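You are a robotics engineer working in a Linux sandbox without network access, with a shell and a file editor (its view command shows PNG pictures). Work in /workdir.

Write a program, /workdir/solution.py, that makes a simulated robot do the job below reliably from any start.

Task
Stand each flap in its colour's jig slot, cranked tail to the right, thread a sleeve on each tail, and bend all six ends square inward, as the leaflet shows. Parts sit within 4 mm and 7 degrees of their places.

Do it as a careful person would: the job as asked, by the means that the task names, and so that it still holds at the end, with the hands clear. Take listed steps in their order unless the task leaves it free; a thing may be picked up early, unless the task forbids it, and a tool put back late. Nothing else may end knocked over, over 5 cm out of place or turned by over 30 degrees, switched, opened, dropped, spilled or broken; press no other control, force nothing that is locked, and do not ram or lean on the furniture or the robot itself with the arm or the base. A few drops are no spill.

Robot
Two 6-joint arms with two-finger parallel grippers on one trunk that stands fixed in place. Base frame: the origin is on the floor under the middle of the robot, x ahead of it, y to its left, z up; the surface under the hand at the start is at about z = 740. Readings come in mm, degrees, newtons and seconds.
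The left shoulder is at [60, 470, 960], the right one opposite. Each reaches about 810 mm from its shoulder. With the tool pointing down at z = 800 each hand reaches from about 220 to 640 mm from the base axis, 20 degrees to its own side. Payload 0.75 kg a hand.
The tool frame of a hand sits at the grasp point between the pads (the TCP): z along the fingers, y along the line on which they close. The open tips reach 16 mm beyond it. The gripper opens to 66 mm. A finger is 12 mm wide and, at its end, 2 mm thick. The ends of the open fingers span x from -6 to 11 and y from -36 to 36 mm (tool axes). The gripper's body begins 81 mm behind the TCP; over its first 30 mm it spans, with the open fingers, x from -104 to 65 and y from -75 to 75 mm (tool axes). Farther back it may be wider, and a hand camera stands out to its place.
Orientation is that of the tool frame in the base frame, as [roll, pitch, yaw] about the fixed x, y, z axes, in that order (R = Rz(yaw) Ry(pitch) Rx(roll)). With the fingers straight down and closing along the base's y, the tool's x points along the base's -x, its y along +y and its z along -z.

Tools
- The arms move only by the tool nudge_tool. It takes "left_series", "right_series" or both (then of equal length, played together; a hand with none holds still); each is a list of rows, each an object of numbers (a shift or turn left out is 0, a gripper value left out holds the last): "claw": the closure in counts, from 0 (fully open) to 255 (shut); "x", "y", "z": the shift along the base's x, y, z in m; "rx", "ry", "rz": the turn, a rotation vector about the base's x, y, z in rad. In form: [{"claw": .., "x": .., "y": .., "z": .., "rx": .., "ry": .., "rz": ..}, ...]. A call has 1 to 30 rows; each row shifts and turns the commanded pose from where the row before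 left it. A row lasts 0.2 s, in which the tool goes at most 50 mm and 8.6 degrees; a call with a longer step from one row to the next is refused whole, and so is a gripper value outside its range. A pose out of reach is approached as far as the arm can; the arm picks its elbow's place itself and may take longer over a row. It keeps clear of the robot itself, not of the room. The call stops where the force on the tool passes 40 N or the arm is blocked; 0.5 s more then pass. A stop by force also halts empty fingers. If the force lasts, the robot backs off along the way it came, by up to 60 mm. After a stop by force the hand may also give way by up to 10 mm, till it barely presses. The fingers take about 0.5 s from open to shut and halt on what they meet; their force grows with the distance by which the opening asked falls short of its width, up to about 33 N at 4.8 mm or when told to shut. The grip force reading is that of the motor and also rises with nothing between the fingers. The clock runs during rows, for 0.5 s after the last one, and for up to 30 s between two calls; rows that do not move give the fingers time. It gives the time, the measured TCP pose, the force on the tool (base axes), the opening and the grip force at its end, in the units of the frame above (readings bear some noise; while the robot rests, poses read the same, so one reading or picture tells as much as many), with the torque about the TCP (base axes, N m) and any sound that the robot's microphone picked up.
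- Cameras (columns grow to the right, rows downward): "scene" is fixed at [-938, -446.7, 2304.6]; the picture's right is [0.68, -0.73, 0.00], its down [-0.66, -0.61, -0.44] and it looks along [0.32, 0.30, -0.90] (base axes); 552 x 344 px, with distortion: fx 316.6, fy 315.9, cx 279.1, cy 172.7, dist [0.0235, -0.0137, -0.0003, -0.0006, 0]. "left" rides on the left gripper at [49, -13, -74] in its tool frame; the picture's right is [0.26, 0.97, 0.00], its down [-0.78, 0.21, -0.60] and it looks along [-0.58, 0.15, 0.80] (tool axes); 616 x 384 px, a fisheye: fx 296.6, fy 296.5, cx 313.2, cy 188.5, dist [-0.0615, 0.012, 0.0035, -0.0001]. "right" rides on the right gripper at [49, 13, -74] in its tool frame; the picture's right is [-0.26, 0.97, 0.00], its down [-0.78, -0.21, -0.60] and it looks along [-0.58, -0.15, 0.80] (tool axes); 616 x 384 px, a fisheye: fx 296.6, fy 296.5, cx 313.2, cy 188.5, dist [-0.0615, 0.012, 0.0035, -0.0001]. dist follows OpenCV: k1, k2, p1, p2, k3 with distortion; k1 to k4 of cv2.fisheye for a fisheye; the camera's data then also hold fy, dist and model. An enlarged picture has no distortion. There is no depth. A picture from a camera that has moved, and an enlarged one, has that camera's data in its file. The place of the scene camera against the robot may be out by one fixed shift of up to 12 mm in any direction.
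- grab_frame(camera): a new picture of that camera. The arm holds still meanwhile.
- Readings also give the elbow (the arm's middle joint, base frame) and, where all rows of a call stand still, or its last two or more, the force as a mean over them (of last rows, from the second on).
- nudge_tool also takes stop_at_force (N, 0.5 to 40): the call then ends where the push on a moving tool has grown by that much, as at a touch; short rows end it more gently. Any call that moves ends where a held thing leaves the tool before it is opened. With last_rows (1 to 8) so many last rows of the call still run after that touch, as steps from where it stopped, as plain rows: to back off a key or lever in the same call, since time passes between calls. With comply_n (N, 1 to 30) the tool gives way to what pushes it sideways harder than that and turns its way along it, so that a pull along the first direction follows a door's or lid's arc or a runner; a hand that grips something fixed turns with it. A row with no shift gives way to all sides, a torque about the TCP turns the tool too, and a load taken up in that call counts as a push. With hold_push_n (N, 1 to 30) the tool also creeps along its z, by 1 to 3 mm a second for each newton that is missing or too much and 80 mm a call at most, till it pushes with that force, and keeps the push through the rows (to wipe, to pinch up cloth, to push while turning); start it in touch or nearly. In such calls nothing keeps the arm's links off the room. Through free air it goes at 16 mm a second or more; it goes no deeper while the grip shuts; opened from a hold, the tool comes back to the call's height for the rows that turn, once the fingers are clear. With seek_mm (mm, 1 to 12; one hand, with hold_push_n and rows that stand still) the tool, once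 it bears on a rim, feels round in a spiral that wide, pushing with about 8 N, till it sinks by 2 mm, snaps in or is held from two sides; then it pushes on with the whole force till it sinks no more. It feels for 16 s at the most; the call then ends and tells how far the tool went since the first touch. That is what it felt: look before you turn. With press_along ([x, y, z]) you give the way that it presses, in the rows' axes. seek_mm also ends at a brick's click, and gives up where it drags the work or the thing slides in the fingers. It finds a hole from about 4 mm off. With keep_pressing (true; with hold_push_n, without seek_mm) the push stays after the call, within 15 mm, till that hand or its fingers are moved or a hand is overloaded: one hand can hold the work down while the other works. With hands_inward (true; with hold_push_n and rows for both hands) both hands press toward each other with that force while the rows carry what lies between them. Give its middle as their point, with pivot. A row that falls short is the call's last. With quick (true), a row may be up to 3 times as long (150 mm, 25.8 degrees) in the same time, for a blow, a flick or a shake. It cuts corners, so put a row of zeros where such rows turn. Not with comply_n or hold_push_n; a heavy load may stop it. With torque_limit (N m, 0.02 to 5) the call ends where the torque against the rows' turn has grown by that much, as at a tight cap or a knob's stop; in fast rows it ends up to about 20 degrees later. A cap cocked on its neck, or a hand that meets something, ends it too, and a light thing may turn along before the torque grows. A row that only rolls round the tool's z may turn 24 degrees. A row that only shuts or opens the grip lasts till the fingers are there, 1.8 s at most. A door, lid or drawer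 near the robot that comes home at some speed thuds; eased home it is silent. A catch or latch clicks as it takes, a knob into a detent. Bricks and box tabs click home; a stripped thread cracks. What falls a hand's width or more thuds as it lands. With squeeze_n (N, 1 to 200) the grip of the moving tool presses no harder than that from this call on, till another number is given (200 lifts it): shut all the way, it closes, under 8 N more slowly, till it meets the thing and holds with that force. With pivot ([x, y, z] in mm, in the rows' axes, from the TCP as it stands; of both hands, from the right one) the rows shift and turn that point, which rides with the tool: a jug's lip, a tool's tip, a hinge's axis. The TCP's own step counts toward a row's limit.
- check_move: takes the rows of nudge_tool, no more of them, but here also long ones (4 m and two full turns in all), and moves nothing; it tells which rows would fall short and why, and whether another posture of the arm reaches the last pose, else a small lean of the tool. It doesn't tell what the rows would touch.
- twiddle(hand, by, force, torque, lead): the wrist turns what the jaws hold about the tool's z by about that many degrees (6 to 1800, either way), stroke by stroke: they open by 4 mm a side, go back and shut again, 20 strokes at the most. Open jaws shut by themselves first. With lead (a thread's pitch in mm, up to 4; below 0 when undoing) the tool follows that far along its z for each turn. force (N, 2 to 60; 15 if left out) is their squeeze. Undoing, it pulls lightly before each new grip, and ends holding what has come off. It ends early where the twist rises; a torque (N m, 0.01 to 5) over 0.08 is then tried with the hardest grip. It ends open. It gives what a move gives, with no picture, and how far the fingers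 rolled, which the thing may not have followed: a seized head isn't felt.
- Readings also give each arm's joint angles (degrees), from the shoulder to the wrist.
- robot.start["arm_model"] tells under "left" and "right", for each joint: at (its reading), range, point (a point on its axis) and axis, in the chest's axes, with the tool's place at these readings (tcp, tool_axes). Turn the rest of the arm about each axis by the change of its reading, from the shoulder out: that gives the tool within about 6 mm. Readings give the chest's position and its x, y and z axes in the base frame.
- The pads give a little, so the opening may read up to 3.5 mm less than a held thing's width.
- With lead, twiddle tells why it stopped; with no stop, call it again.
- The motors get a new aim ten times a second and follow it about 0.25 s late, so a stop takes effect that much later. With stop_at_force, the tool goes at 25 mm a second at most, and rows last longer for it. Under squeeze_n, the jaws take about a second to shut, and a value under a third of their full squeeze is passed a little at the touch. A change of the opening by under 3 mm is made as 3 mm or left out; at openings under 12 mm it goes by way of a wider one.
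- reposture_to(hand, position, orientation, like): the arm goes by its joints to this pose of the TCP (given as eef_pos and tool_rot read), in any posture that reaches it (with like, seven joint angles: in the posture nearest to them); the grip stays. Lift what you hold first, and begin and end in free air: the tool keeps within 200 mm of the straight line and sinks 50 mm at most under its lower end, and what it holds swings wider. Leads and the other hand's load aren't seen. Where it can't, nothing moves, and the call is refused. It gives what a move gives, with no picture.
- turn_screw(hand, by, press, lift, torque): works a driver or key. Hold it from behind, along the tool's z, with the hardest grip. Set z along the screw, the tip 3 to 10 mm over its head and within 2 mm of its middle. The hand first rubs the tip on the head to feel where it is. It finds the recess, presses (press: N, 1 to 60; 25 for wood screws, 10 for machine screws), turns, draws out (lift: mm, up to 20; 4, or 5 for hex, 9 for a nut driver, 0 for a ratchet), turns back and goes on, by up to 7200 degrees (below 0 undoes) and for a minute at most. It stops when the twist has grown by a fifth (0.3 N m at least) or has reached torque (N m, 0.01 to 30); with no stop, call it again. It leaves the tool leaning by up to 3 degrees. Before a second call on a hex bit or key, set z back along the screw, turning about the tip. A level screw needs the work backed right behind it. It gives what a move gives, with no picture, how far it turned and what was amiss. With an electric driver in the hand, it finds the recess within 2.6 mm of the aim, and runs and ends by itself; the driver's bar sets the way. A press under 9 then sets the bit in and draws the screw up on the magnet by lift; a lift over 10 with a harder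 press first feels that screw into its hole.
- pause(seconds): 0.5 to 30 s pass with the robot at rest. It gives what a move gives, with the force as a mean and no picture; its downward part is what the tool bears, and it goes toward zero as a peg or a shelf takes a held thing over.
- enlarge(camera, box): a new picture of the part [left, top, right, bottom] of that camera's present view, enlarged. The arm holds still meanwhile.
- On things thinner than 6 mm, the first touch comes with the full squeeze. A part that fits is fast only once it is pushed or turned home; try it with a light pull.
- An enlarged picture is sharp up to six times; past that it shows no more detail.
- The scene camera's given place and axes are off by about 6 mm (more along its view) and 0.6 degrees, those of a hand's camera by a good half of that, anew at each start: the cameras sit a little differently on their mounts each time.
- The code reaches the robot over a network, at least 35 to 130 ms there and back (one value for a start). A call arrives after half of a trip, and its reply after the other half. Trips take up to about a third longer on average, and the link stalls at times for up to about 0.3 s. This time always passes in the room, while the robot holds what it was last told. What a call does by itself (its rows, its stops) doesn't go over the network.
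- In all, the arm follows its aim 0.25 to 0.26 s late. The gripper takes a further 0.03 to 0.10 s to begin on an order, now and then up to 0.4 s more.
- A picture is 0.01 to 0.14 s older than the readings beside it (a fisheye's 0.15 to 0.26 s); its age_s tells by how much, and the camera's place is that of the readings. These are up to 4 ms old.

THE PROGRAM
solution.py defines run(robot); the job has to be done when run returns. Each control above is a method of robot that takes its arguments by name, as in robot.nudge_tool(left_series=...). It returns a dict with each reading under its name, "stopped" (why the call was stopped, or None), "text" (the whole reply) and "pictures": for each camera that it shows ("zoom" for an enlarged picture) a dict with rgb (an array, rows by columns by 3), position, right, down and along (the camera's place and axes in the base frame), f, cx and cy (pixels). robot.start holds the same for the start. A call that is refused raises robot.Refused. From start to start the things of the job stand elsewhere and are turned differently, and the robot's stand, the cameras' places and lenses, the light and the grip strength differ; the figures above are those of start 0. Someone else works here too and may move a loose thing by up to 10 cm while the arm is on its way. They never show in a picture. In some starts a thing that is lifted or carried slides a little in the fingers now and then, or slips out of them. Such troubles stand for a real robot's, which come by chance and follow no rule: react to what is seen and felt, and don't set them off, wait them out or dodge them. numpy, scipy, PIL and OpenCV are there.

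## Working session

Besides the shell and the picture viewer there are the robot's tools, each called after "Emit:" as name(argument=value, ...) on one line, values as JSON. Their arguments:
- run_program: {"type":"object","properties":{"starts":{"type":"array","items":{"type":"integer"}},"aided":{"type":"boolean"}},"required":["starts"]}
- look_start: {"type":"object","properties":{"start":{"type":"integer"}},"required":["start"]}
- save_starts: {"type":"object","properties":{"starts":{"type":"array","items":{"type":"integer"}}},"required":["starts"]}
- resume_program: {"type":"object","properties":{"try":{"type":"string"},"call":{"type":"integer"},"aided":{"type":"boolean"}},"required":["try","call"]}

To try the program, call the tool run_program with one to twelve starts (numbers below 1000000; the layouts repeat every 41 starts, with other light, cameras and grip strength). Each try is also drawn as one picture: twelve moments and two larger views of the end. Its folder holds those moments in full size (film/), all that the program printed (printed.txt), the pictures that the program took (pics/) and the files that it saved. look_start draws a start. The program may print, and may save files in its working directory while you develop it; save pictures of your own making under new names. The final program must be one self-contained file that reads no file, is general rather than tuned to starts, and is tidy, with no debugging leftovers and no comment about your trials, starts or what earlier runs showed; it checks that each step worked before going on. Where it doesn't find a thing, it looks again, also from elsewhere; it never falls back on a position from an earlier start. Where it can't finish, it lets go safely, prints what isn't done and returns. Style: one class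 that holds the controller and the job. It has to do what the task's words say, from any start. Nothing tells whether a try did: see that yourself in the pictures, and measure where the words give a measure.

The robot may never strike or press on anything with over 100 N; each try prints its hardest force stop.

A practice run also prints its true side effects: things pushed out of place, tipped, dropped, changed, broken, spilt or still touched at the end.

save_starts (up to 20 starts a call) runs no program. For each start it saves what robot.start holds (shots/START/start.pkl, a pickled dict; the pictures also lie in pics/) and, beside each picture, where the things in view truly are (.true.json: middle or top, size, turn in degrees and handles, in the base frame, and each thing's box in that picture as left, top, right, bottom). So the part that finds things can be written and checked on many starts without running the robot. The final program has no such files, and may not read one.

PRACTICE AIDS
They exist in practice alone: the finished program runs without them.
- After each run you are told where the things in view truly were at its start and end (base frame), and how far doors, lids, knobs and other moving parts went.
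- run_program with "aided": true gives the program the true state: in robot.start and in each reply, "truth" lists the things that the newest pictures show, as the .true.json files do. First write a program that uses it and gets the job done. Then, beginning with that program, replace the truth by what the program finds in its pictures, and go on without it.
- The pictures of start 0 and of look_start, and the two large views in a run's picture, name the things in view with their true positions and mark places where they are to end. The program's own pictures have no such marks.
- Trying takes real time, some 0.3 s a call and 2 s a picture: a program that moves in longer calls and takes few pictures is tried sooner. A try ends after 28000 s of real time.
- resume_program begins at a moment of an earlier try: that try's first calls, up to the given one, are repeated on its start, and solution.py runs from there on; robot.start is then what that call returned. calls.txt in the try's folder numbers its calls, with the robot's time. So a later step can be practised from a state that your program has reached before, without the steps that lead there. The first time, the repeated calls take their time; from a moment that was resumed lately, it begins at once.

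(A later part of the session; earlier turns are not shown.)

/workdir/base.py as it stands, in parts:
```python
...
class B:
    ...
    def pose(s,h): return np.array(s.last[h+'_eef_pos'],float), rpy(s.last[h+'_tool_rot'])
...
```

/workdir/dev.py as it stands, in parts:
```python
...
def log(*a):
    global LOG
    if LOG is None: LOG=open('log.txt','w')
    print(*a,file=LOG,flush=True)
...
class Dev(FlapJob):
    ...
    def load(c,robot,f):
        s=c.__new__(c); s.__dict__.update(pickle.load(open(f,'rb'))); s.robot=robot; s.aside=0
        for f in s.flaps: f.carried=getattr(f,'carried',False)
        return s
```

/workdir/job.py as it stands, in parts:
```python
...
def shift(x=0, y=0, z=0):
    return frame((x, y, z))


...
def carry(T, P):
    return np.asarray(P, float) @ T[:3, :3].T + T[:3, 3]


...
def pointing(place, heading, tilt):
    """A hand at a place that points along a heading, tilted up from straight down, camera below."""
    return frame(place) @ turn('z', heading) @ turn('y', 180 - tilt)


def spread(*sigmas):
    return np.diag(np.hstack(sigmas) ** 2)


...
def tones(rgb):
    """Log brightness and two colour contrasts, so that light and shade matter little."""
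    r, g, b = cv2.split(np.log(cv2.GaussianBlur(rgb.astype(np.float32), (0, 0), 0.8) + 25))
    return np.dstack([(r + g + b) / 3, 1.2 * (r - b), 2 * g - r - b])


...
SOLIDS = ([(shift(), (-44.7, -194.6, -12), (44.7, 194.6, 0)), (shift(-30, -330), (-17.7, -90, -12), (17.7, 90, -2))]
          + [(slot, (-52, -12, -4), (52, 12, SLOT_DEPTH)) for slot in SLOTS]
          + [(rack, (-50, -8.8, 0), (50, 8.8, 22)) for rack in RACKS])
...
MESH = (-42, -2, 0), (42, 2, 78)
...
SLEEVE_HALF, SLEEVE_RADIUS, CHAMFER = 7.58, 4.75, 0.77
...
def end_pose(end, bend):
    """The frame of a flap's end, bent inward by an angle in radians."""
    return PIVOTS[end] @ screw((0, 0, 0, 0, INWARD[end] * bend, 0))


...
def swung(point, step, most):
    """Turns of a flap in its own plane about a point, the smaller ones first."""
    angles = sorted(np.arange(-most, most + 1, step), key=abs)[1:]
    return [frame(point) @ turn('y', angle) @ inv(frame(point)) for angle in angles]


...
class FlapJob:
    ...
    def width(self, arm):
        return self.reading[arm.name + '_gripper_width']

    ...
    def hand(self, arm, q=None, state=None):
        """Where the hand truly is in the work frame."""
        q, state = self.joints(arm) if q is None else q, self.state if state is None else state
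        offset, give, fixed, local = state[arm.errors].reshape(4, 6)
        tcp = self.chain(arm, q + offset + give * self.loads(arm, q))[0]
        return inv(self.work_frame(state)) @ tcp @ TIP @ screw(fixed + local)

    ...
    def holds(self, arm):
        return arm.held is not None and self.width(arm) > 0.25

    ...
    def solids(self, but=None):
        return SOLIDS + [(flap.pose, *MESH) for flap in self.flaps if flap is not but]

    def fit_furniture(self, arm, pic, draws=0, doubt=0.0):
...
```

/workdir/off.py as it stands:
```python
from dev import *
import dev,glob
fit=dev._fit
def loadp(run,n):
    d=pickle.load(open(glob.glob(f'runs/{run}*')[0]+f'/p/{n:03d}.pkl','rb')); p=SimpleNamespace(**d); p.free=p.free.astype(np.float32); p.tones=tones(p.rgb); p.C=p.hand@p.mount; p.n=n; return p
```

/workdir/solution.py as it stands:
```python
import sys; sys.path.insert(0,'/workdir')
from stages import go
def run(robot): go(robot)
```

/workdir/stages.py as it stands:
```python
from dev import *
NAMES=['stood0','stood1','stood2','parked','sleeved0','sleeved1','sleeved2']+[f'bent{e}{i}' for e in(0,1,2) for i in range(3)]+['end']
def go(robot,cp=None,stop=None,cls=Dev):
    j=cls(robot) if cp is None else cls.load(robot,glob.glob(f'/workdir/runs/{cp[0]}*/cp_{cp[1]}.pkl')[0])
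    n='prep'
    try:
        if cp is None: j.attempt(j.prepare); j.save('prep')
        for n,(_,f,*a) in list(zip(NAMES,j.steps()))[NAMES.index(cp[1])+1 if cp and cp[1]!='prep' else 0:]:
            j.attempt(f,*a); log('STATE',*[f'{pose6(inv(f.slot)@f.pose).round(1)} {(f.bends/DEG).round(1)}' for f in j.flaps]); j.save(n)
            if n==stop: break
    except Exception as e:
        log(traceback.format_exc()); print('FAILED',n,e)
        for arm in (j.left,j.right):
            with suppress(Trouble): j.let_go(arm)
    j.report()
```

View /workdir/v.png

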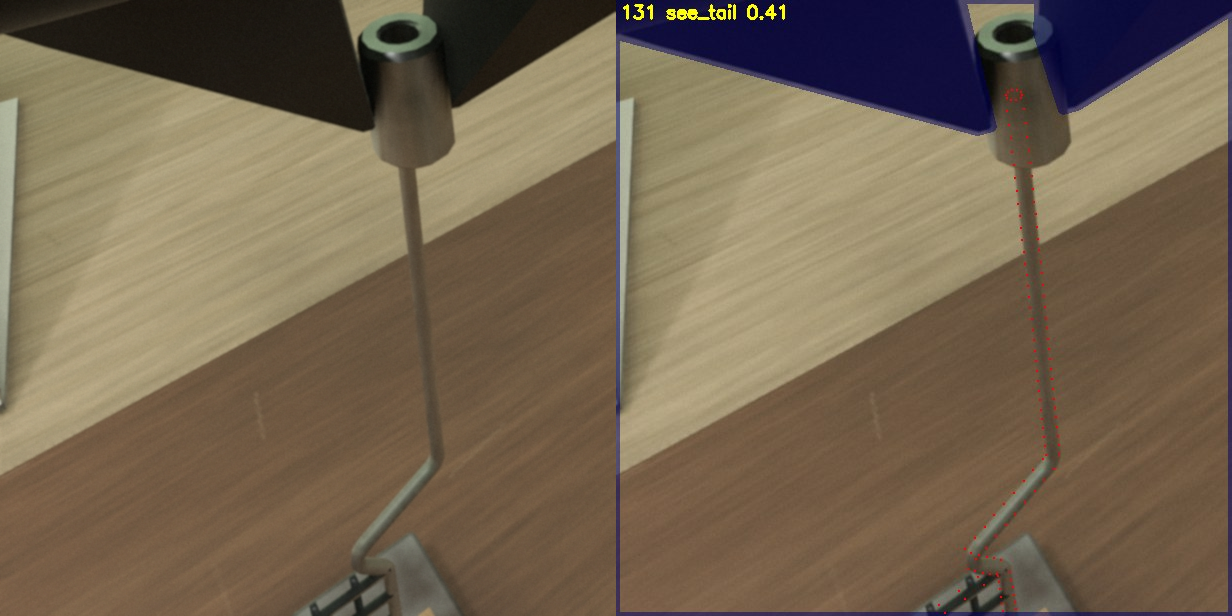

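```bash
cd /workdir && cat > tl.py <<'E'
from off import *
import re,job
job.fit=dev._fit; ff=dev._ff
from multiprocessing import Pool
held=inv(pointing((0,0,3.5),0,30)@shift(.5,0,4))
def one(d):
    L=open(d+'/log.txt').read().splitlines(); out=[]
    for i,l in enumerate(L):
        if l.startswith('DIP'):
            m=next(x for x in L[i:] if 'FLAP p' in x)
            if 'see_tail' not in m: continue
            n=int(re.search(r'p(\d+)',m)[1]); p=loadp(d[5:],n) if 0 else None
            p=SimpleNamespace(**pickle.load(open(d+f'/p/{n:03d}.pkl','rb'))); p.free=p.free.astype(np.float32); p.tones=tones(p.rgb); p.camera=p.hand@p.mount
            k=int(np.argmin([norm(carry(f[0],(50,0,156))-p.hand[:3,3]) for f in p.flaps]))
            sol=SOLIDS+[(f[0],*MESH) for j,f in enumerate(p.flaps) if j!=k]; r=[]
            for extra in([],[(p.hand@held,(-4,-4,-SLEEVE_HALF),(4,4,SLEEVE_HALF))]):
                fl=SimpleNamespace(pose=p.flaps[k][0],bends=p.flaps[k][1])
                f=ff(p,fl,sol+extra,LEANING,spread(np.ones(2)*.5*DEG),swung((0,0,10),2,6))
                r.append(None if f is None else (f.share,f.count,carry(f.pose@end_pose(TAIL,f.bends[0]),(0,0,END_LENGTH))))
            out.append(' > '.join('None' if x is None else f'{x[0]:.2f}/{x[1]}' for x in r)+(f' d{norm(r[0][2]-r[1][2]):.1f}' if None not in r else ''))
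    return d[5:]+'  '+' | '.join(out)
with Pool(2) as P:
    for s in P.imap(one,sorted(glob.glob('runs/03[67]_*'))): print(s)
E
OMP_NUM_THREADS=1 timeout 560 python tl.py
```

```text
036_start287  0.69/118 > 0.78/104 d0.0 | 0.69/105 > 0.81/89 d0.0 | 0.70/86 > 0.82/71 d0.0
036_start288  0.72/125 > 0.80/109 d0.0 | 0.71/105 > 0.82/90 d0.0 | 0.52/84 > 0.52/84 d0.0
036_start289  0.63/135 > 0.71/119 d0.0 | 0.68/120 > 0.78/104 d0.0 | 0.61/92 > 0.73/77 d0.0
036_start290  0.75/139 > 0.83/123 d0.0 | 0.73/118 > 0.83/103 d0.0 | 0.71/93 > 0.82/80 d0.0
036_start291  0.63/115 > 0.71/99 d0.0 | 0.62/93 > 0.73/78 d0.0 | 0.53/81 > 0.64/67 d0.4
036_start292  0.74/125 > 0.83/111 d0.0 | 0.66/112 > 0.75/97 d0.0 | 0.71/102 > 0.81/89 d0.0 | 0.68/94 > 0.81/78 d0.0
036_start293  0.70/131 > 0.78/117 d0.0 | 0.64/112 > 0.72/98 d0.0 | 0.67/107 > 0.78/92 d0.0 | 0.59/95 > 0.67/82 d0.0
036_start298  0.68/121 > 0.71/111 d0.3 | 0.66/135 > 0.74/119 d0.0 | 0.74/103 > 0.71/93 d0.3 | 0.70/116 > 0.78/101 d0.0 | 0.66/93 > 0.79/78 d0.0
036_start302  0.71/139 > 0.76/124 d0.0 | 0.70/127 > 0.78/112 d0.0 | 0.63/105 > 0.68/90 d0.2
036_start305  0.73/121 > 0.77/108 d1.5 | 0.72/102 > 0.81/86 d1.0 | 0.60/91 > 0.70/76 d0.0
036_start321  0.68/119 > 0.77/103 d0.0 | 0.66/93 > 0.78/79 d0.0 | 0.57/76 > 0.69/62 d0.0
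036_start322  0.69/129 > 0.78/113 d0.1 | 0.68/116 > 0.77/99 d0.0 | 0.59/101 > 0.68/84 d0.0
037_start10015  0.69/126 > 0.77/111 d0.0 | 0.68/111 > 0.78/94 d0.0 | 0.59/85 > 0.70/71 d0.0
037_start1034  0.70/135 > 0.77/121 d0.0 | 0.67/118 > 0.75/105 d0.0 | 0.68/102 > 0.76/87 d0.1
037_start11063  0.69/111 > 0.79/96 d0.0 | 0.69/90 > 0.81/76 d0.0 | 0.50/68 > 0.62/54 d0.0
037_start2053  0.66/136 > 0.74/121 d0.0 | 0.68/119 > 0.76/103 d0.0 | 0.65/94 > 0.75/79 d0.0
037_start291  0.54/113 > 0.54/111 d0.0 | 0.57/89 > 0.70/74 d0.0 | None > 0.51/50 | 0.56/97 > 0.65/83 d0.0
037_start3069  0.71/125 > 0.80/110 d0.0 | 0.71/102 > 0.80/88 d0.0 | 0.73/92 > 0.82/79 d0.0
037_start4117  0.77/145 > 0.85/130 d0.0 | 0.76/129 > 0.84/115 d0.0 | 0.73/106 > 0.83/92 d0.0
037_start5020  0.70/120 > 0.79/104 d0.1 | 0.69/108 > 0.80/92 d0.0 | 0.64/83 > 0.77/69 d0.0
037_start6049  0.66/120 > 0.74/105 d0.1 | 0.66/105 > 0.77/90 d0.0 | 0.63/88 > 0.75/73 d0.0
037_start7012  0.74/128 > 0.83/114 d0.0 | 0.73/120 > 0.81/105 d0.0 | 0.67/93 > 0.78/79 d0.0
037_start8030  0.68/125 > 0.76/110 d0.1 | 0.72/114 > 0.82/98 d0.0 | 0.70/93 > 0.82/79 d0.0
037_start9055  0.75/140 > 0.84/125 d0.0 | 0.73/125 > 0.81/110 d0.0 | 0.68/111 > 0.78/96 d0.0
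```

```bash
cd /workdir && python - <<'E'
s=open('job.py').read()
def rep(a,b):
    global s
    assert s.count(a)==1,(s.count(a),a); s=s.replace(a,b)
rep('''        return SOLIDS + [(flap.pose, *MESH) for flap in self.flaps if flap is not but]
''','''        """What may hide an outline: the fixed things, the flaps' meshes and a sleeve in the right hand."""
        solids, arm = SOLIDS + [(flap.pose, *MESH) for flap in self.flaps if flap is not but], self.right
        if self.holds(arm) and self.width(arm) > SLEEVE_RADIUS:
            solids.append((self.hand(arm) @ arm.held, (-4, -4, -SLEEVE_HALF), (4, 4, SLEEVE_HALF)))
        return solids
''')
open('job.py','w').write(s)
E
awk 'length>120' job.py; grep -n "FLAP" runs/037_start11063/log.txt | awk '$5=="None"|| $6<0.6' | cut -c1-150; grep -n "FLAP" runs/037_start10015/log.txt runs/036_start290/log.txt | awk '$5=="None"|| $6<0.6' | cut -c1-170; grep -h "see_sleeve share 0.[12]" runs/037_start2053/log.txt runs/036_start321/log.txt | cut -c1-100
```

```text
103:  FLAP p34 see_held_flap share 0.56 merit 0.56 n 45 moved [-0.   0.3  0.   0.4 -0.   0. ] bends [0. 0.]
181:  FLAP p53 see_held_flap None
258:  FLAP p72 see_held_flap None
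562:  FLAP p131 see_tail share 0.50 merit 0.50 n 68 moved [-0.6  0.  -0.  -0.1 -0.1 -0. ] bends [0.1 0.6]
runs/037_start10015/log.txt:180:  FLAP p53 see_held_flap None
runs/037_start10015/log.txt:529:  FLAP p131 see_tail share 0.59 merit 0.58 n 85 moved [ 0.7 -0.  -0.   0.5  0.2  0.2] bends [-0.5 -0.2]
runs/036_start290/log.txt:255:  FLAP p72 see_held_flap None
  fit p78 fit_sleeve<see_sleeve share 0.20 n 163 chi 0 x [-0.04  0.33  0.09 -0.   -0.01 -0.  ] sd [0
  fit p78 fit_sleeve<see_sleeve share 0.20 n 163 chi 0 x [-0.02  0.22  0.19 -0.02  0.01  0.  ] sd [0
  fit p78 fit_sleeve<see_sleeve share 0.20 n 166 chi 0 x [-0.02  0.25  0.15 -0.   -0.   -0.  ] sd [0
  fit p78 fit_sleeve<see_sleeve share 0.17 n 163 chi 1 x [-1.49 -0.37 -0.99 -0.   -0.01  0.  ] sd [0
  fit p78 fit_sleeve<see_sleeve share 0.17 n 166 chi 2 x [-1.49 -0.44 -0.99  0.02 -0.    0.  ] sd [0
  fit p78 fit_sleeve<see_sleeve share 0.17 n 163 chi 0 x [-0.19  0.05  0.04 -0.01  0.01 -0.  ] sd [0
```

```bash
cd /workdir && cp job.py solution.py && python -c "import ast;ast.parse(open('solution.py').read())" && grep -n "^import\|^from\|open(\|print(" solution.py
```

```text
4:from the robot and z up. A hand's frame has the tool's axes and its origin between the fingertips.
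7:from contextlib import suppress
8:from types import SimpleNamespace
10:import cv2
11:import numpy as np
12:from numpy.linalg import inv, norm
13:from scipy.linalg import block_diag
14:from scipy.optimize import linear_sum_assignment
15:from scipy.spatial.transform import Rotation
1381:            print('All three flaps are stood, sleeved and bent.')
1387:            print(f'Stopped because {trouble}. Not done: {undone}.')
```

Emit:
run_program(starts=[40,439,481,523,565,607,15211,27340,48817,130577,402113,777001])

```text
start 40: the program ran to its end; ended at 648 s after 414 calls; force stops 0; side effects: none; picture: runs/038_start40/film.png
truly, at the start (base frame, mm): green leaf flap middle [435.0, 138.0, 820.0], turned 0.0 degrees; barrel sleeve middle [430.0, -460.0, 775.0], turned -90.0 degrees; white leaf flap middle [435.0, 73.0, 820.0], turned 0.0 degrees; black leaf flap middle [435.0, 203.0, 820.0], turned 0.0 degrees; white flap leg end middle [390.0, 75.0, 880.0], turned to 0.0 degrees (shut -110.0, open 110.0); white flap tail end middle [480.0, 76.0, 898.0], turned to -0.0 degrees (shut -110.0, open 110.0); green flap leg end middle [390.0, 140.0, 880.0], turned to -0.0 degrees (shut -110.0, open 110.0); black flap leg end middle [390.0, 205.0, 880.0], turned to -0.0 degrees (shut -110.0, open 110.0); flap jig middle [460.0, -190.0, 781.0], turned -90.0 degrees; flap work board middle [430.0, -190.0, 760.0], turned -90.0 degrees; flap batch leaflet middle [758.0, -58.0, 873.0], turned -80.0 degrees
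truly, at the end (base frame, mm): green leaf flap middle [458.0, -64.0, 836.0], turned -90.0 degrees; barrel sleeve middle [456.0, -109.0, 872.0], turned -124.0 degrees; white leaf flap middle [462.0, -194.0, 836.0], turned -90.0 degrees; black leaf flap middle [462.0, -325.0, 836.0], turned -90.0 degrees; barrel sleeve middle [464.0, -371.0, 871.0], turned -134.0 degrees; black flap tail end middle [466.0, -355.0, 897.0], turned to 90.8 degrees (shut -110.0, open 110.0); black flap leg end middle [465.0, -297.0, 880.0], turned to 91.4 degrees (shut -110.0, open 110.0); white flap leg end middle [465.0, -165.0, 880.0], turned to 91.1 degrees (shut -110.0, open 110.0); green flap tail end middle [455.0, -93.0, 898.0], turned to 90.0 degrees (shut -110.0, open 110.0); flap jig middle [460.0, -190.0, 781.0], turned -90.0 degrees; flap work board middle [430.0, -190.0, 760.0], turned -90.0 degrees; green flap leg end middle [456.0, -35.0, 880.0], turned to 91.1 degrees (shut -110.0, open 110.0)
truly, parts that move: white flap leg end turns from -110 (shut) to 110 (open) degrees: 0 at the start, 0 to 91.1 on the way, 91.1 at the end; white flap tail end turns from -110 (shut) to 110 (open) degrees: -0 at the start, -0 to 91.1 on the way, 91.1 at the end; green flap leg end turns from -110 (shut) to 110 (open) degrees: -0 at the start, -0 to 91.1 on the way, 91.1 at the end; black flap leg end turns from -110 (shut) to 110 (open) degrees: -0 at the start, -0 to 91.4 on the way, 91.4 at the end; green flap tail end turns from -110 (shut) to 110 (open) degrees: 0 at the start, 0 to 90 on the way, 90 at the end; black flap tail end turns from -110 (shut) to 110 (open) degrees: 0 at the start, 0 to 93.3 on the way, 90.8 at the end
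All three flaps are stood, sleeved and bent.

start 439: the program ran to its end; ended at 633 s after 409 calls; force stops 0; side effects: none; picture: runs/038_start439/film.png
truly, at the start (base frame, mm): green leaf flap middle [435.0, 88.0, 820.0], turned 0.0 degrees; white leaf flap middle [435.0, 23.0, 820.0], turned 0.0 degrees; barrel sleeve middle [430.0, -570.0, 775.0], turned -90.0 degrees; black leaf flap middle [435.0, 153.0, 820.0], turned 0.0 degrees; barrel sleeve middle [430.0, -630.0, 775.0], turned -90.0 degrees; black flap leg end middle [390.0, 155.0, 880.0], turned to -0.0 degrees (shut -110.0, open 110.0); black flap tail end middle [480.0, 156.0, 898.0], turned to 0.0 degrees (shut -110.0, open 110.0); green flap leg end middle [390.0, 90.0, 880.0], turned to -0.0 degrees (shut -110.0, open 110.0); white flap leg end middle [390.0, 25.0, 880.0], turned to 0.0 degrees (shut -110.0, open 110.0); flap jig middle [460.0, -240.0, 781.0], turned -90.0 degrees; flap work board middle [430.0, -240.0, 760.0], turned -90.0 degrees
truly, at the end (base frame, mm): green leaf flap middle [460.0, -114.0, 836.0], turned -91.0 degrees; barrel sleeve middle [460.0, -159.0, 872.0], turned -119.0 degrees; white leaf flap middle [459.0, -245.0, 836.0], turned -90.0 degrees; barrel sleeve middle [458.0, -290.0, 872.0], turned -127.0 degrees; black leaf flap middle [459.0, -375.0, 836.0], turned -90.0 degrees; barrel sleeve middle [459.0, -420.0, 872.0], turned -134.0 degrees; black flap tail end middle [459.0, -404.0, 898.0], turned to 91.4 degrees (shut -110.0, open 110.0); black flap leg end middle [459.0, -346.0, 879.0], turned to 92.7 degrees (shut -110.0, open 110.0); white flap leg end middle [458.0, -216.0, 880.0], turned to 90.9 degrees (shut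 -110.0, open 110.0); green flap tail end middle [460.0, -143.0, 898.0], turned to 90.0 degrees (shut -110.0, open 110.0); flap jig middle [460.0, -240.0, 781.0], turned -90.0 degrees; green flap leg end middle [461.0, -85.0, 880.0], turned to 90.3 degrees (shut -110.0, open 110.0); flap work board middle [430.0, -240.0, 760.0], turned -90.0 degrees
truly, parts that move: black flap leg end turns from -110 (shut) to 110 (open) degrees: -0 at the start, -0 to 92.7 on the way, 92.7 at the end; black flap tail end turns from -110 (shut) to 110 (open) degrees: 0 at the start, 0 to 91.4 on the way, 91.4 at the end; green flap leg end turns from -110 (shut) to 110 (open) degrees: -0 at the start, -0 to 90.3 on the way, 90.3 at the end; white flap leg end turns from -110 (shut) to 110 (open) degrees: 0 at the start, 0 to 90.9 on the way, 90.9 at the end; green flap tail end turns from -110 (shut) to 110 (open) degrees: 0 at the start, 0 to 90 on the way, 90 at the end; white flap tail end turns from -110 (shut) to 110 (open) degrees: -0 at the start, -0 to 91.5 on the way, 91.5 at the end
All three flaps are stood, sleeved and bent.

start 481: the program ran to its end; ended at 622 s after 409 calls; force stops 0; side effects: none; picture: runs/038_start481/film.png
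truly, at the start (base frame, mm): green leaf flap middle [435.0, 88.0, 820.0], turned 0.0 degrees; barrel sleeve middle [430.0, -510.0, 775.0], turned -90.0 degrees; white leaf flap middle [435.0, 23.0, 820.0], turned 0.0 degrees; barrel sleeve middle [430.0, -570.0, 775.0], turned -90.0 degrees; black leaf flap middle [435.0, 153.0, 820.0], turned 0.0 degrees; barrel sleeve middle [430.0, -630.0, 775.0], turned -90.0 degrees; black flap leg end middle [390.0, 156.0, 880.0], turned to -0.0 degrees (shut -110.0, open 110.0); black flap tail end middle [480.0, 156.0, 898.0], turned to 0.0 degrees (shut -110.0, open 110.0); green flap leg end middle [390.0, 91.0, 880.0], turned to -0.0 degrees (shut -110.0, open 110.0); white flap leg end middle [390.0, 26.0, 880.0], turned to 0.0 degrees (shut -110.0, open 110.0); flap jig middle [460.0, -240.0, 781.0], turned -90.0 degrees; flap work board middle [430.0, -240.0, 760.0], turned -90.0 degrees; flap batch leaflet middle [762.0, -204.0, 873.0], turned -86.0 degrees
truly, at the end (base frame, mm): green leaf flap middle [463.0, -114.0, 836.0], turned -90.0 degrees; barrel sleeve middle [465.0, -159.0, 872.0], turned -118.0 degrees; white leaf flap middle [463.0, -244.0, 836.0], turned -90.0 degrees; barrel sleeve middle [465.0, -289.0, 872.0], turned -125.0 degrees; black leaf flap middle [460.0, -374.0, 836.0], turned -90.0 degrees; barrel sleeve middle [459.0, -419.0, 872.0], turned -136.0 degrees; black flap tail end middle [460.0, -403.0, 898.0], turned to 91.4 degrees (shut -110.0, open 110.0); black flap leg end middle [460.0, -345.0, 880.0], turned to 91.5 degrees (shut -110.0, open 110.0); white flap leg end middle [465.0, -215.0, 879.0], turned to 91.9 degrees (shut -110.0, open 110.0); green flap tail end middle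 [466.0, -143.0, 898.0], turned to 88.8 degrees (shut -110.0, open 110.0); flap jig middle [460.0, -240.0, 781.0], turned -90.0 degrees; green flap leg end middle [465.0, -85.0, 880.0], turned to 90.9 degrees (shut -110.0, open 110.0); flap work board middle [430.0, -240.0, 760.0], turned -90.0 degrees
truly, parts that move: black flap leg end turns from -110 (shut) to 110 (open) degrees: -0 at the start, -0 to 91.5 on the way, 91.5 at the end; black flap tail end turns from -110 (shut) to 110 (open) degrees: 0 at the start, 0 to 91.4 on the way, 91.4 at the end; green flap leg end turns from -110 (shut) to 110 (open) degrees: -0 at the start, -0 to 90.9 on the way, 90.9 at the end; white flap leg end turns from -110 (shut) to 110 (open) degrees: 0 at the start, 0 to 91.9 on the way, 91.9 at the end; green flap tail end turns from -110 (shut) to 110 (open) degrees: 0 at the start, 0 to 88.8 on the way, 88.8 at the end; white flap tail end turns from -110 (shut) to 110 (open) degrees: -0 at the start, -0 to 90.1 on the way, 90.1 at the end
All three flaps are stood, sleeved and bent.

start 523: the program ran to its end; ended at 600 s after 410 calls; force stops 0; side effects: none; picture: runs/038_start523/film.png
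truly, at the start (base frame, mm): green leaf flap middle [435.0, 88.0, 820.0], turned 0.0 degrees; barrel sleeve middle [430.0, -510.0, 775.0], turned -90.0 degrees; white leaf flap middle [435.0, 23.0, 820.0], turned 0.0 degrees; barrel sleeve middle [430.0, -570.0, 775.0], turned -90.0 degrees; black leaf flap middle [435.0, 153.0, 820.0], turned 0.0 degrees; barrel sleeve middle [430.0, -630.0, 775.0], turned -90.0 degrees; black flap leg end middle [390.0, 156.0, 880.0], turned to -0.0 degrees (shut -110.0, open 110.0); green flap leg end middle [390.0, 91.0, 880.0], turned to -0.0 degrees (shut -110.0, open 110.0); white flap leg end middle [390.0, 26.0, 880.0], turned to 0.0 degrees (shut -110.0, open 110.0); flap jig middle [460.0, -240.0, 781.0], turned -90.0 degrees; flap work board middle [430.0, -240.0, 760.0], turned -90.0 degrees
truly, at the end (base frame, mm): green leaf flap middle [463.0, -114.0, 836.0], turned -90.0 degrees; barrel sleeve middle [464.0, -159.0, 872.0], turned -140.0 degrees; white leaf flap middle [458.0, -244.0, 836.0], turned -90.0 degrees; barrel sleeve middle [457.0, -289.0, 872.0], turned -123.0 degrees; black leaf flap middle [463.0, -374.0, 836.0], turned -90.0 degrees; barrel sleeve middle [465.0, -419.0, 872.0], turned -160.0 degrees; black flap tail end middle [466.0, -403.0, 897.0], turned to 91.3 degrees (shut -110.0, open 110.0); black flap leg end middle [465.0, -345.0, 879.0], turned to 91.9 degrees (shut -110.0, open 110.0); white flap leg end middle [456.0, -215.0, 879.0], turned to 92.1 degrees (shut -110.0, open 110.0); green flap tail end middle [466.0, -143.0, 898.0], turned to 89.2 degrees (shut -110.0, open 110.0); flap jig middle [460.0, -240.0, 781.0], turned -90.0 degrees; green flap leg end middle [465.0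, -85.0, 880.0], turned to 91.2 degrees (shut -110.0, open 110.0); flap work board middle [430.0, -240.0, 760.0], turned -90.0 degrees
truly, parts that move: black flap leg end turns from -110 (shut) to 110 (open) degrees: -0 at the start, -0 to 91.9 on the way, 91.9 at the end; green flap leg end turns from -110 (shut) to 110 (open) degrees: -0 at the start, -0 to 91.2 on the way, 91.2 at the end; white flap leg end turns from -110 (shut) to 110 (open) degrees: 0 at the start, 0 to 92.1 on the way, 92.1 at the end; black flap tail end turns from -110 (shut) to 110 (open) degrees: 0 at the start, 0 to 91.3 on the way, 91.3 at the end; green flap tail end turns from -110 (shut) to 110 (open) degrees: 0 at the start, 0 to 89.2 on the way, 89.2 at the end; white flap tail end turns from -110 (shut) to 110 (open) degrees: -0 at the start, -0 to 91.2 on the way, 91.2 at the end
All three flaps are stood, sleeved and bent.

start 565: the program ran to its end; ended at 611 s after 413 calls; force stops 0; side effects: none; picture: runs/038_start565/film.png
truly, at the start (base frame, mm): green leaf flap middle [435.0, 88.0, 820.0], turned 0.0 degrees; white leaf flap middle [435.0, 23.0, 820.0], turned 0.0 degrees; black leaf flap middle [435.0, 153.0, 820.0], turned 0.0 degrees; black flap leg end middle [390.0, 155.0, 880.0], turned to -0.0 degrees (shut -110.0, open 110.0); black flap tail end middle [480.0, 156.0, 898.0], turned to 0.0 degrees (shut -110.0, open 110.0); green flap leg end middle [390.0, 90.0, 880.0], turned to -0.0 degrees (shut -110.0, open 110.0); white flap leg end middle [390.0, 25.0, 880.0], turned to 0.0 degrees (shut -110.0, open 110.0); flap jig middle [460.0, -240.0, 781.0], turned -90.0 degrees; flap work board middle [430.0, -240.0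, 760.0], turned -90.0 degrees
truly, at the end (base frame, mm): green leaf flap middle [462.0, -114.0, 836.0], turned -90.0 degrees; barrel sleeve middle [464.0, -159.0, 872.0], turned -119.0 degrees; white leaf flap middle [462.0, -245.0, 836.0], turned -90.0 degrees; barrel sleeve middle [464.0, -290.0, 872.0], turned -133.0 degrees; black leaf flap middle [463.0, -375.0, 837.0], turned -90.0 degrees; barrel sleeve middle [465.0, -421.0, 871.0], turned -158.0 degrees; black flap tail end middle [466.0, -406.0, 897.0], turned to 90.0 degrees (shut -110.0, open 110.0); black flap leg end middle [465.0, -348.0, 881.0], turned to 91.2 degrees (shut -110.0, open 110.0); white flap leg end middle [465.0, -216.0, 880.0], turned to 91.2 degrees (shut -110.0, open 110.0); green flap tail end middle [466.0, -143.0, 898.0], turned to 90.0 degrees (shut -110.0, open 110.0); flap jig middle [460.0, -240.0, 781.0], turned -90.0 degrees; green flap leg end middle [465.0, -85.0, 880.0], turned to 90.8 degrees (shut -110.0, open 110.0); flap work board middle [430.0, -240.0, 760.0], turned -90.0 degrees
truly, parts that move: black flap leg end turns from -110 (shut) to 110 (open) degrees: -0 at the start, -0 to 91.2 on the way, 91.2 at the end; black flap tail end turns from -110 (shut) to 110 (open) degrees: 0 at the start, 0 to 90 on the way, 90 at the end; green flap leg end turns from -110 (shut) to 110 (open) degrees: -0 at the start, -0 to 90.8 on the way, 90.8 at the end; white flap leg end turns from -110 (shut) to 110 (open) degrees: 0 at the start, 0 to 91.2 on the way, 91.2 at the end; green flap tail end turns from -110 (shut) to 110 (open) degrees: 0 at the start, 0 to 90 on the way, 90 at the end; white flap tail end turns from -110 (shut) to 110 (open) degrees: -0 at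 the start, -0 to 91.1 on the way, 91.1 at the end
All three flaps are stood, sleeved and bent.

start 607: the program ran to its end; ended at 608 s after 403 calls; force stops 0; side effects: none; picture: runs/038_start607/film.png
truly, at the start (base frame, mm): green leaf flap middle [485.0, 188.0, 820.0], turned 0.0 degrees; white leaf flap middle [485.0, 123.0, 820.0], turned 0.0 degrees; black leaf flap middle [485.0, 253.0, 820.0], turned 0.0 degrees; black flap leg end middle [440.0, 255.0, 880.0], turned to -0.0 degrees (shut -110.0, open 110.0); green flap leg end middle [440.0, 190.0, 880.0], turned to -0.0 degrees (shut -110.0, open 110.0); white flap leg end middle [440.0, 125.0, 880.0], turned to 0.0 degrees (shut -110.0, open 110.0); white flap tail end middle [530.0, 126.0, 898.0], turned to -0.0 degrees (shut -110.0, open 110.0); flap jig middle [510.0, -140.0, 781.0], turned -90.0 degrees; flap work board middle [480.0, -140.0, 760.0], turned -90.0 degrees
truly, at the end (base frame, mm): green leaf flap middle [508.0, -15.0, 836.0], turned -90.0 degrees; barrel sleeve middle [506.0, -60.0, 872.0], turned -126.0 degrees; white leaf flap middle [509.0, -144.0, 836.0], turned -90.0 degrees; black leaf flap middle [508.0, -274.0, 836.0], turned -90.0 degrees; barrel sleeve middle [507.0, -319.0, 872.0], turned -136.0 degrees; black flap tail end middle [505.0, -303.0, 898.0], turned to 89.6 degrees (shut -110.0, open 110.0); white flap leg end middle [508.0, -116.0, 880.0], turned to 89.2 degrees (shut -110.0, open 110.0); green flap tail end middle [504.0, -44.0, 899.0], turned to 86.9 degrees (shut -110.0, open 110.0); flap jig middle [510.0, -140.0, 781.0], turned -90.0 degrees; flap work board middle [480.0, -140.0, 760.0], turned -90.0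 degrees; green flap leg end middle [505.0, 14.0, 880.0], turned to 88.1 degrees (shut -110.0, open 110.0)
truly, parts that move: black flap leg end turns from -110 (shut) to 110 (open) degrees: -0 at the start, -0 to 90.8 on the way, 90.8 at the end; green flap leg end turns from -110 (shut) to 110 (open) degrees: -0 at the start, -0 to 88.1 on the way, 88.1 at the end; white flap leg end turns from -110 (shut) to 110 (open) degrees: 0 at the start, 0 to 89.2 on the way, 89.2 at the end; white flap tail end turns from -110 (shut) to 110 (open) degrees: -0 at the start, -0 to 88.6 on the way, 88.6 at the end; black flap tail end turns from -110 (shut) to 110 (open) degrees: 0 at the start, 0 to 89.6 on the way, 89.6 at the end; green flap tail end turns from -110 (shut) to 110 (open) degrees: 0 at the start, 0 to 86.9 on the way, 86.9 at the end
All three flaps are stood, sleeved and bent.

start 15211: the program ran to its end; ended at 622 s after 401 calls; force stops 0; side effects: none; picture: runs/038_start15211/film.png
truly, at the start (base frame, mm): green leaf flap middle [435.0, 88.0, 820.0], turned 0.0 degrees; barrel sleeve middle [430.0, -510.0, 775.0], turned -90.0 degrees; white leaf flap middle [435.0, 23.0, 820.0], turned 0.0 degrees; barrel sleeve middle [430.0, -570.0, 775.0], turned -90.0 degrees; black leaf flap middle [435.0, 153.0, 820.0], turned 0.0 degrees; barrel sleeve middle [430.0, -630.0, 775.0], turned -90.0 degrees; black flap leg end middle [390.0, 155.0, 880.0], turned to -0.0 degrees (shut -110.0, open 110.0); black flap tail end middle [480.0, 156.0, 898.0], turned to 0.0 degrees (shut -110.0, open 110.0); green flap leg end middle [390.0, 90.0, 880.0], turned to -0.0 degrees (shut -110.0, open 110.0); white flap leg end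 middle [390.0, 25.0, 880.0], turned to 0.0 degrees (shut -110.0, open 110.0); flap jig middle [460.0, -240.0, 781.0], turned -90.0 degrees; flap work board middle [430.0, -240.0, 760.0], turned -90.0 degrees
truly, at the end (base frame, mm): green leaf flap middle [462.0, -114.0, 836.0], turned -90.0 degrees; barrel sleeve middle [464.0, -159.0, 872.0], turned -121.0 degrees; white leaf flap middle [459.0, -245.0, 836.0], turned -90.0 degrees; barrel sleeve middle [459.0, -290.0, 872.0], turned -123.0 degrees; black leaf flap middle [459.0, -374.0, 836.0], turned -90.0 degrees; barrel sleeve middle [459.0, -419.0, 872.0], turned -136.0 degrees; black flap tail end middle [459.0, -403.0, 898.0], turned to 90.7 degrees (shut -110.0, open 110.0); black flap leg end middle [459.0, -345.0, 880.0], turned to 91.1 degrees (shut -110.0, open 110.0); white flap leg end middle [459.0, -216.0, 880.0], turned to 91.5 degrees (shut -110.0, open 110.0); green flap tail end middle [466.0, -143.0, 898.0], turned to 88.4 degrees (shut -110.0, open 110.0); flap jig middle [460.0, -240.0, 781.0], turned -90.0 degrees; green flap leg end middle [465.0, -85.0, 880.0], turned to 91.2 degrees (shut -110.0, open 110.0); flap work board middle [430.0, -240.0, 760.0], turned -90.0 degrees
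truly, parts that move: black flap leg end turns from -110 (shut) to 110 (open) degrees: -0 at the start, -0 to 91.1 on the way, 91.1 at the end; black flap tail end turns from -110 (shut) to 110 (open) degrees: 0 at the start, 0 to 90.7 on the way, 90.7 at the end; green flap leg end turns from -110 (shut) to 110 (open) degrees: -0 at the start, -0 to 91.2 on the way, 91.2 at the end; white flap leg end turns from -110 (shut) to 110 (open) degrees: 0 at the start, 0 to 91.5 on the way, 91.5 at the end; white flap tail end turns from -110 (shut) to 110 (open) degrees: -0 at the start, -0 to 90.2 on the way, 90.2 at the end; green flap tail end turns from -110 (shut) to 110 (open) degrees: 0 at the start, 0 to 88.4 on the way, 88.4 at the end
All three flaps are stood, sleeved and bent.

start 27340: the program ran to its end; ended at 725 s after 512 calls; force stops 0; side effects: none; picture: runs/038_start27340/film.png
truly, at the start (base frame, mm): green leaf flap middle [435.0, -12.0, 820.0], turned 0.0 degrees; barrel sleeve middle [430.0, -610.0, 775.0], turned -90.0 degrees; white leaf flap middle [435.0, -77.0, 820.0], turned 0.0 degrees; barrel sleeve middle [430.0, -670.0, 775.0], turned -90.0 degrees; black leaf flap middle [435.0, 53.0, 820.0], turned 0.0 degrees; barrel sleeve middle [430.0, -730.0, 775.0], turned -90.0 degrees; white flap leg end middle [390.0, -75.0, 880.0], turned to 0.0 degrees (shut -110.0, open 110.0); black flap leg end middle [390.0, 55.0, 880.0], turned to -0.0 degrees (shut -110.0, open 110.0); green flap leg end middle [390.0, -10.0, 880.0], turned to -0.0 degrees (shut -110.0, open 110.0); flap jig middle [460.0, -340.0, 781.0], turned -90.0 degrees; flap work board middle [430.0, -340.0, 760.0], turned -90.0 degrees
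truly, at the end (base frame, mm): green leaf flap middle [458.0, -214.0, 836.0], turned -90.0 degrees; barrel sleeve middle [457.0, -259.0, 872.0], turned -113.0 degrees; white leaf flap middle [463.0, -344.0, 836.0], turned -90.0 degrees; barrel sleeve middle [465.0, -389.0, 872.0], turned -126.0 degrees; black leaf flap middle [463.0, -474.0, 836.0], turned -90.0 degrees; barrel sleeve middle [464.0, -519.0, 872.0], turned -130.0 degrees; white flap tail end middle [466.0, -373.0, 898.0], turned to 90.5 degrees (shut -110.0, open 110.0); green flap tail end middle [456.0, -243.0, 898.0], turned to 89.8 degrees (shut -110.0, open 110.0); white flap leg end middle [465.0, -315.0, 879.0], turned to 91.7 degrees (shut -110.0, open 110.0); green flap leg end middle [457.0, -185.0, 879.0], turned to 92.3 degrees (shut -110.0, open 110.0); flap jig middle [460.0, -340.0, 781.0], turned -90.0 degrees; flap work board middle [430.0, -340.0, 760.0], turned -90.0 degrees
truly, parts that move: white flap leg end turns from -110 (shut) to 110 (open) degrees: 0 at the start, 0 to 91.7 on the way, 91.7 at the end; black flap leg end turns from -110 (shut) to 110 (open) degrees: -0 at the start, -0 to 94 on the way, 91.2 at the end; green flap leg end turns from -110 (shut) to 110 (open) degrees: -0 at the start, -0 to 92.3 on the way, 92.3 at the end; white flap tail end turns from -110 (shut) to 110 (open) degrees: -0 at the start, -0 to 90.5 on the way, 90.5 at the end; green flap tail end turns from -110 (shut) to 110 (open) degrees: 0 at the start, 0 to 89.8 on the way, 89.8 at the end; black flap tail end turns from -110 (shut) to 110 (open) degrees: 0 at the start, 0 to 92.5 on the way, 92.5 at the end
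All three flaps are stood, sleeved and bent.

start 48817: the program ran to its end; ended at 779 s after 494 calls; force stops 0; side effects: none; picture: runs/038_start48817/film.png
truly, at the start (base frame, mm): green leaf flap middle [435.0, 88.0, 820.0], turned 0.0 degrees; barrel sleeve middle [430.0, -510.0, 775.0], turned -90.0 degrees; white leaf flap middle [435.0, 23.0, 820.0], turned 0.0 degrees; black leaf flap middle [435.0, 153.0, 820.0], turned 0.0 degrees; barrel sleeve middle [430.0, -630.0, 775.0], turned -90.0 degrees; black flap leg end middle [390.0, 155.0, 880.0], turned to -0.0 degrees (shut -110.0, open 110.0); flap jig middle [460.0, -240.0, 781.0], turned -90.0 degrees; flap work board middle [430.0, -240.0, 760.0], turned -90.0 degrees
truly, at the end (base frame, mm): green leaf flap middle [462.0, -114.0, 836.0], turned -90.0 degrees; barrel sleeve middle [459.0, -419.0, 872.0], turned -152.0 degrees; white leaf flap middle [462.0, -244.0, 836.0], turned -90.0 degrees; barrel sleeve middle [464.0, -159.0, 872.0], turned -117.0 degrees; black leaf flap middle [459.0, -374.0, 836.0], turned -90.0 degrees; barrel sleeve middle [465.0, -289.0, 872.0], turned -115.0 degrees; white flap tail end middle [466.0, -273.0, 898.0], turned to 90.8 degrees (shut -110.0, open 110.0); black flap tail end middle [459.0, -403.0, 898.0], turned to 91.2 degrees (shut -110.0, open 110.0); black flap leg end middle [459.0, -345.0, 880.0], turned to 90.9 degrees (shut -110.0, open 110.0); green flap tail end middle [465.0, -143.0, 898.0], turned to 89.1 degrees (shut -110.0, open 110.0); flap jig middle [460.0, -240.0, 781.0], turned -90.0 degrees; green flap leg end middle [465.0, -85.0, 880.0], turned to 90.6 degrees (shut -110.0, open 110.0); flap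 work board middle [430.0, -240.0, 760.0], turned -90.0 degrees
truly, parts that move: black flap leg end turns from -110 (shut) to 110 (open) degrees: -0 at the start, -0 to 90.9 on the way, 90.9 at the end; black flap tail end turns from -110 (shut) to 110 (open) degrees: 0 at the start, 0 to 91.2 on the way, 91.2 at the end; green flap leg end turns from -110 (shut) to 110 (open) degrees: -0 at the start, -0 to 90.6 on the way, 90.6 at the end; green flap tail end turns from -110 (shut) to 110 (open) degrees: 0 at the start, 0 to 89.1 on the way, 89.1 at the end; white flap leg end turns from -110 (shut) to 110 (open) degrees: 0 at the start, 0 to 91.4 on the way, 91.4 at the end; white flap tail end turns from -110 (shut) to 110 (open) degrees: -0 at the start, -0 to 90.8 on the way, 90.8 at the end
All three flaps are stood, sleeved and bent.

start 130577: the program ran to its end; ended at 626 s after 409 calls; force stops 0; side effects: none; picture: runs/038_start130577/film.png
truly, at the start (base frame, mm): green leaf flap middle [485.0, 188.0, 820.0], turned 0.0 degrees; white leaf flap middle [485.0, 123.0, 820.0], turned 0.0 degrees; black leaf flap middle [485.0, 253.0, 820.0], turned 0.0 degrees; black flap leg end middle [440.0, 255.0, 880.0], turned to -0.0 degrees (shut -110.0, open 110.0); green flap leg end middle [440.0, 190.0, 880.0], turned to -0.0 degrees (shut -110.0, open 110.0); white flap leg end middle [440.0, 125.0, 880.0], turned to 0.0 degrees (shut -110.0, open 110.0); flap jig middle [510.0, -140.0, 781.0], turned -90.0 degrees; flap work board middle [480.0, -140.0, 760.0], turned -90.0 degrees
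truly, at the end (base frame, mm): green leaf flap middle [509.0, -14.0, 836.0], turned -90.0 degrees; barrel sleeve middle [508.0, -59.0, 872.0], turned -127.0 degrees; white leaf flap middle [508.0, -145.0, 836.0], turned -90.0 degrees; black leaf flap middle [509.0, -274.0, 836.0], turned -90.0 degrees; barrel sleeve middle [509.0, -319.0, 872.0], turned -134.0 degrees; black flap tail end middle [509.0, -303.0, 898.0], turned to 88.7 degrees (shut -110.0, open 110.0); green flap tail end middle [508.0, -44.0, 899.0], turned to 87.6 degrees (shut -110.0, open 110.0); flap jig middle [510.0, -140.0, 781.0], turned -90.0 degrees; flap work board middle [480.0, -140.0, 760.0], turned -90.0 degrees; green flap leg end middle [508.0, 15.0, 881.0], turned to 87.8 degrees (shut -110.0, open 110.0)
truly, parts that move: black flap leg end turns from -110 (shut) to 110 (open) degrees: -0 at the start, -0 to 90.9 on the way, 90.9 at the end; green flap leg end turns from -110 (shut) to 110 (open) degrees: -0 at the start, -0 to 87.8 on the way, 87.8 at the end; white flap leg end turns from -110 (shut) to 110 (open) degrees: 0 at the start, 0 to 88.9 on the way, 88.9 at the end; black flap tail end turns from -110 (shut) to 110 (open) degrees: 0 at the start, 0 to 88.7 on the way, 88.7 at the end; green flap tail end turns from -110 (shut) to 110 (open) degrees: 0 at the start, 0 to 87.6 on the way, 87.6 at the end; white flap tail end turns from -110 (shut) to 110 (open) degrees: -0 at the start, -0 to 88.8 on the way, 88.8 at the end
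All three flaps are stood, sleeved and bent.

start 402113: the program ran to its end; ended at 670 s after 454 calls; force stops 0; side effects: none; picture: runs/038_start402113/film.png
truly, at the start (base frame, mm): green leaf flap middle [435.0, 88.0, 820.0], turned 0.0 degrees; barrel sleeve middle [430.0, -510.0, 775.0], turned -90.0 degrees; white leaf flap middle [435.0, 23.0, 820.0], turned 0.0 degrees; barrel sleeve middle [430.0, -570.0, 775.0], turned -90.0 degrees; black leaf flap middle [435.0, 153.0, 820.0], turned 0.0 degrees; barrel sleeve middle [430.0, -630.0, 775.0], turned -90.0 degrees; white flap leg end middle [390.0, 26.0, 880.0], turned to 0.0 degrees (shut -110.0, open 110.0); black flap leg end middle [390.0, 156.0, 880.0], turned to -0.0 degrees (shut -110.0, open 110.0); green flap leg end middle [390.0, 91.0, 880.0], turned to -0.0 degrees (shut -110.0, open 110.0); white flap tail end middle [480.0, 26.0, 898.0], turned to -0.0 degrees (shut -110.0, open 110.0); flap jig middle [460.0, -240.0, 781.0], turned -90.0 degrees; flap work board middle [430.0, -240.0, 760.0], turned -90.0 degrees
truly, at the end (base frame, mm): green leaf flap middle [463.0, -114.0, 836.0], turned -90.0 degrees; barrel sleeve middle [465.0, -159.0, 872.0], turned -119.0 degrees; white leaf flap middle [459.0, -245.0, 836.0], turned -90.0 degrees; barrel sleeve middle [459.0, -290.0, 872.0], turned -130.0 degrees; black leaf flap middle [463.0, -374.0, 836.0], turned -90.0 degrees; barrel sleeve middle [464.0, -419.0, 872.0], turned -129.0 degrees; black flap tail end middle [466.0, -403.0, 897.0], turned to 91.6 degrees (shut -110.0, open 110.0); black flap leg end middle [465.0, -345.0, 880.0], turned to 91.1 degrees (shut -110.0, open 110.0); green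 flap tail end middle [466.0, -143.0, 898.0], turned to 90.2 degrees (shut -110.0, open 110.0); flap jig middle [460.0, -240.0, 781.0], turned -90.0 degrees; green flap leg end middle [465.0, -85.0, 880.0], turned to 91.2 degrees (shut -110.0, open 110.0); flap work board middle [430.0, -240.0, 760.0], turned -90.0 degrees
truly, parts that move: white flap leg end turns from -110 (shut) to 110 (open) degrees: 0 at the start, 0 to 90.6 on the way, 90.6 at the end; black flap leg end turns from -110 (shut) to 110 (open) degrees: -0 at the start, -0 to 91.1 on the way, 91.1 at the end; green flap leg end turns from -110 (shut) to 110 (open) degrees: -0 at the start, -0 to 91.2 on the way, 91.2 at the end; white flap tail end turns from -110 (shut) to 110 (open) degrees: -0 at the start, -0 to 91.2 on the way, 91.2 at the end; black flap tail end turns from -110 (shut) to 110 (open) degrees: 0 at the start, 0 to 91.6 on the way, 91.6 at the end; green flap tail end turns from -110 (shut) to 110 (open) degrees: 0 at the start, 0 to 90.2 on the way, 90.2 at the end
All three flaps are stood, sleeved and bent.

start 777001: the program ran to its end; ended at 628 s after 417 calls; force stops 0; side effects: none; picture: runs/038_start777001/film.png
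truly, at the start (base frame, mm): green leaf flap middle [435.0, 88.0, 820.0], turned 0.0 degrees; white leaf flap middle [435.0, 23.0, 820.0], turned 0.0 degrees; black leaf flap middle [435.0, 153.0, 820.0], turned 0.0 degrees; black flap leg end middle [390.0, 155.0, 880.0], turned to -0.0 degrees (shut -110.0, open 110.0); green flap leg end middle [390.0, 90.0, 880.0], turned to -0.0 degrees (shut -110.0, open 110.0); black flap tail end middle [480.0, 156.0, 898.0], turned to 0.0 degrees (shut -110.0, open 110.0); green flap tail end middle [480.0, 91.0, 898.0], turned to 0.0 degrees (shut -110.0, open 110.0); white flap leg end middle [390.0, 25.0, 880.0], turned to 0.0 degrees (shut -110.0, open 110.0); flap jig middle [460.0, -240.0, 781.0], turned -90.0 degrees; flap work board middle [430.0, -240.0, 760.0], turned -90.0 degrees
truly, at the end (base frame, mm): green leaf flap middle [459.0, -114.0, 836.0], turned -90.0 degrees; barrel sleeve middle [458.0, -159.0, 872.0], turned -118.0 degrees; white leaf flap middle [459.0, -245.0, 836.0], turned -90.0 degrees; barrel sleeve middle [458.0, -290.0, 872.0], turned -127.0 degrees; black leaf flap middle [462.0, -374.0, 836.0], turned -90.0 degrees; barrel sleeve middle [464.0, -419.0, 872.0], turned -133.0 degrees; black flap tail end middle [466.0, -403.0, 898.0], turned to 89.6 degrees (shut -110.0, open 110.0); black flap leg end middle [465.0, -345.0, 880.0], turned to 89.6 degrees (shut -110.0, open 110.0); white flap leg end middle [458.0, -216.0, 880.0], turned to 89.3 degrees (shut -110.0, open 110.0); green flap tail end middle [458.0, -143.0, 898.0], turned to 89.5 degrees (shut -110.0, open 110.0); flap jig middle [460.0, -240.0, 781.0], turned -90.0 degrees; green flap leg end middle [458.0, -85.0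, 880.0], turned to 88.4 degrees (shut -110.0, open 110.0); flap work board middle [430.0, -240.0, 760.0], turned -90.0 degrees
truly, parts that move: black flap leg end turns from -110 (shut) to 110 (open) degrees: -0 at the start, -0 to 89.6 on the way, 89.6 at the end; green flap leg end turns from -110 (shut) to 110 (open) degrees: -0 at the start, -0 to 88.4 on the way, 88.4 at the end; black flap tail end turns from -110 (shut) to 110 (open) degrees: 0 at the start, 0 to 89.6 on the way, 89.6 at the end; green flap tail end turns from -110 (shut) to 110 (open) degrees: 0 at the start, 0 to 89.5 on the way, 89.5 at the end; white flap leg end turns from -110 (shut) to 110 (open) degrees: 0 at the start, 0 to 89.3 on the way, 89.3 at the end; white flap tail end turns from -110 (shut) to 110 (open) degrees: -0 at the start, -0 to 89.8 on the way, 89.8 at the end
All three flaps are stood, sleeved and bent.
```

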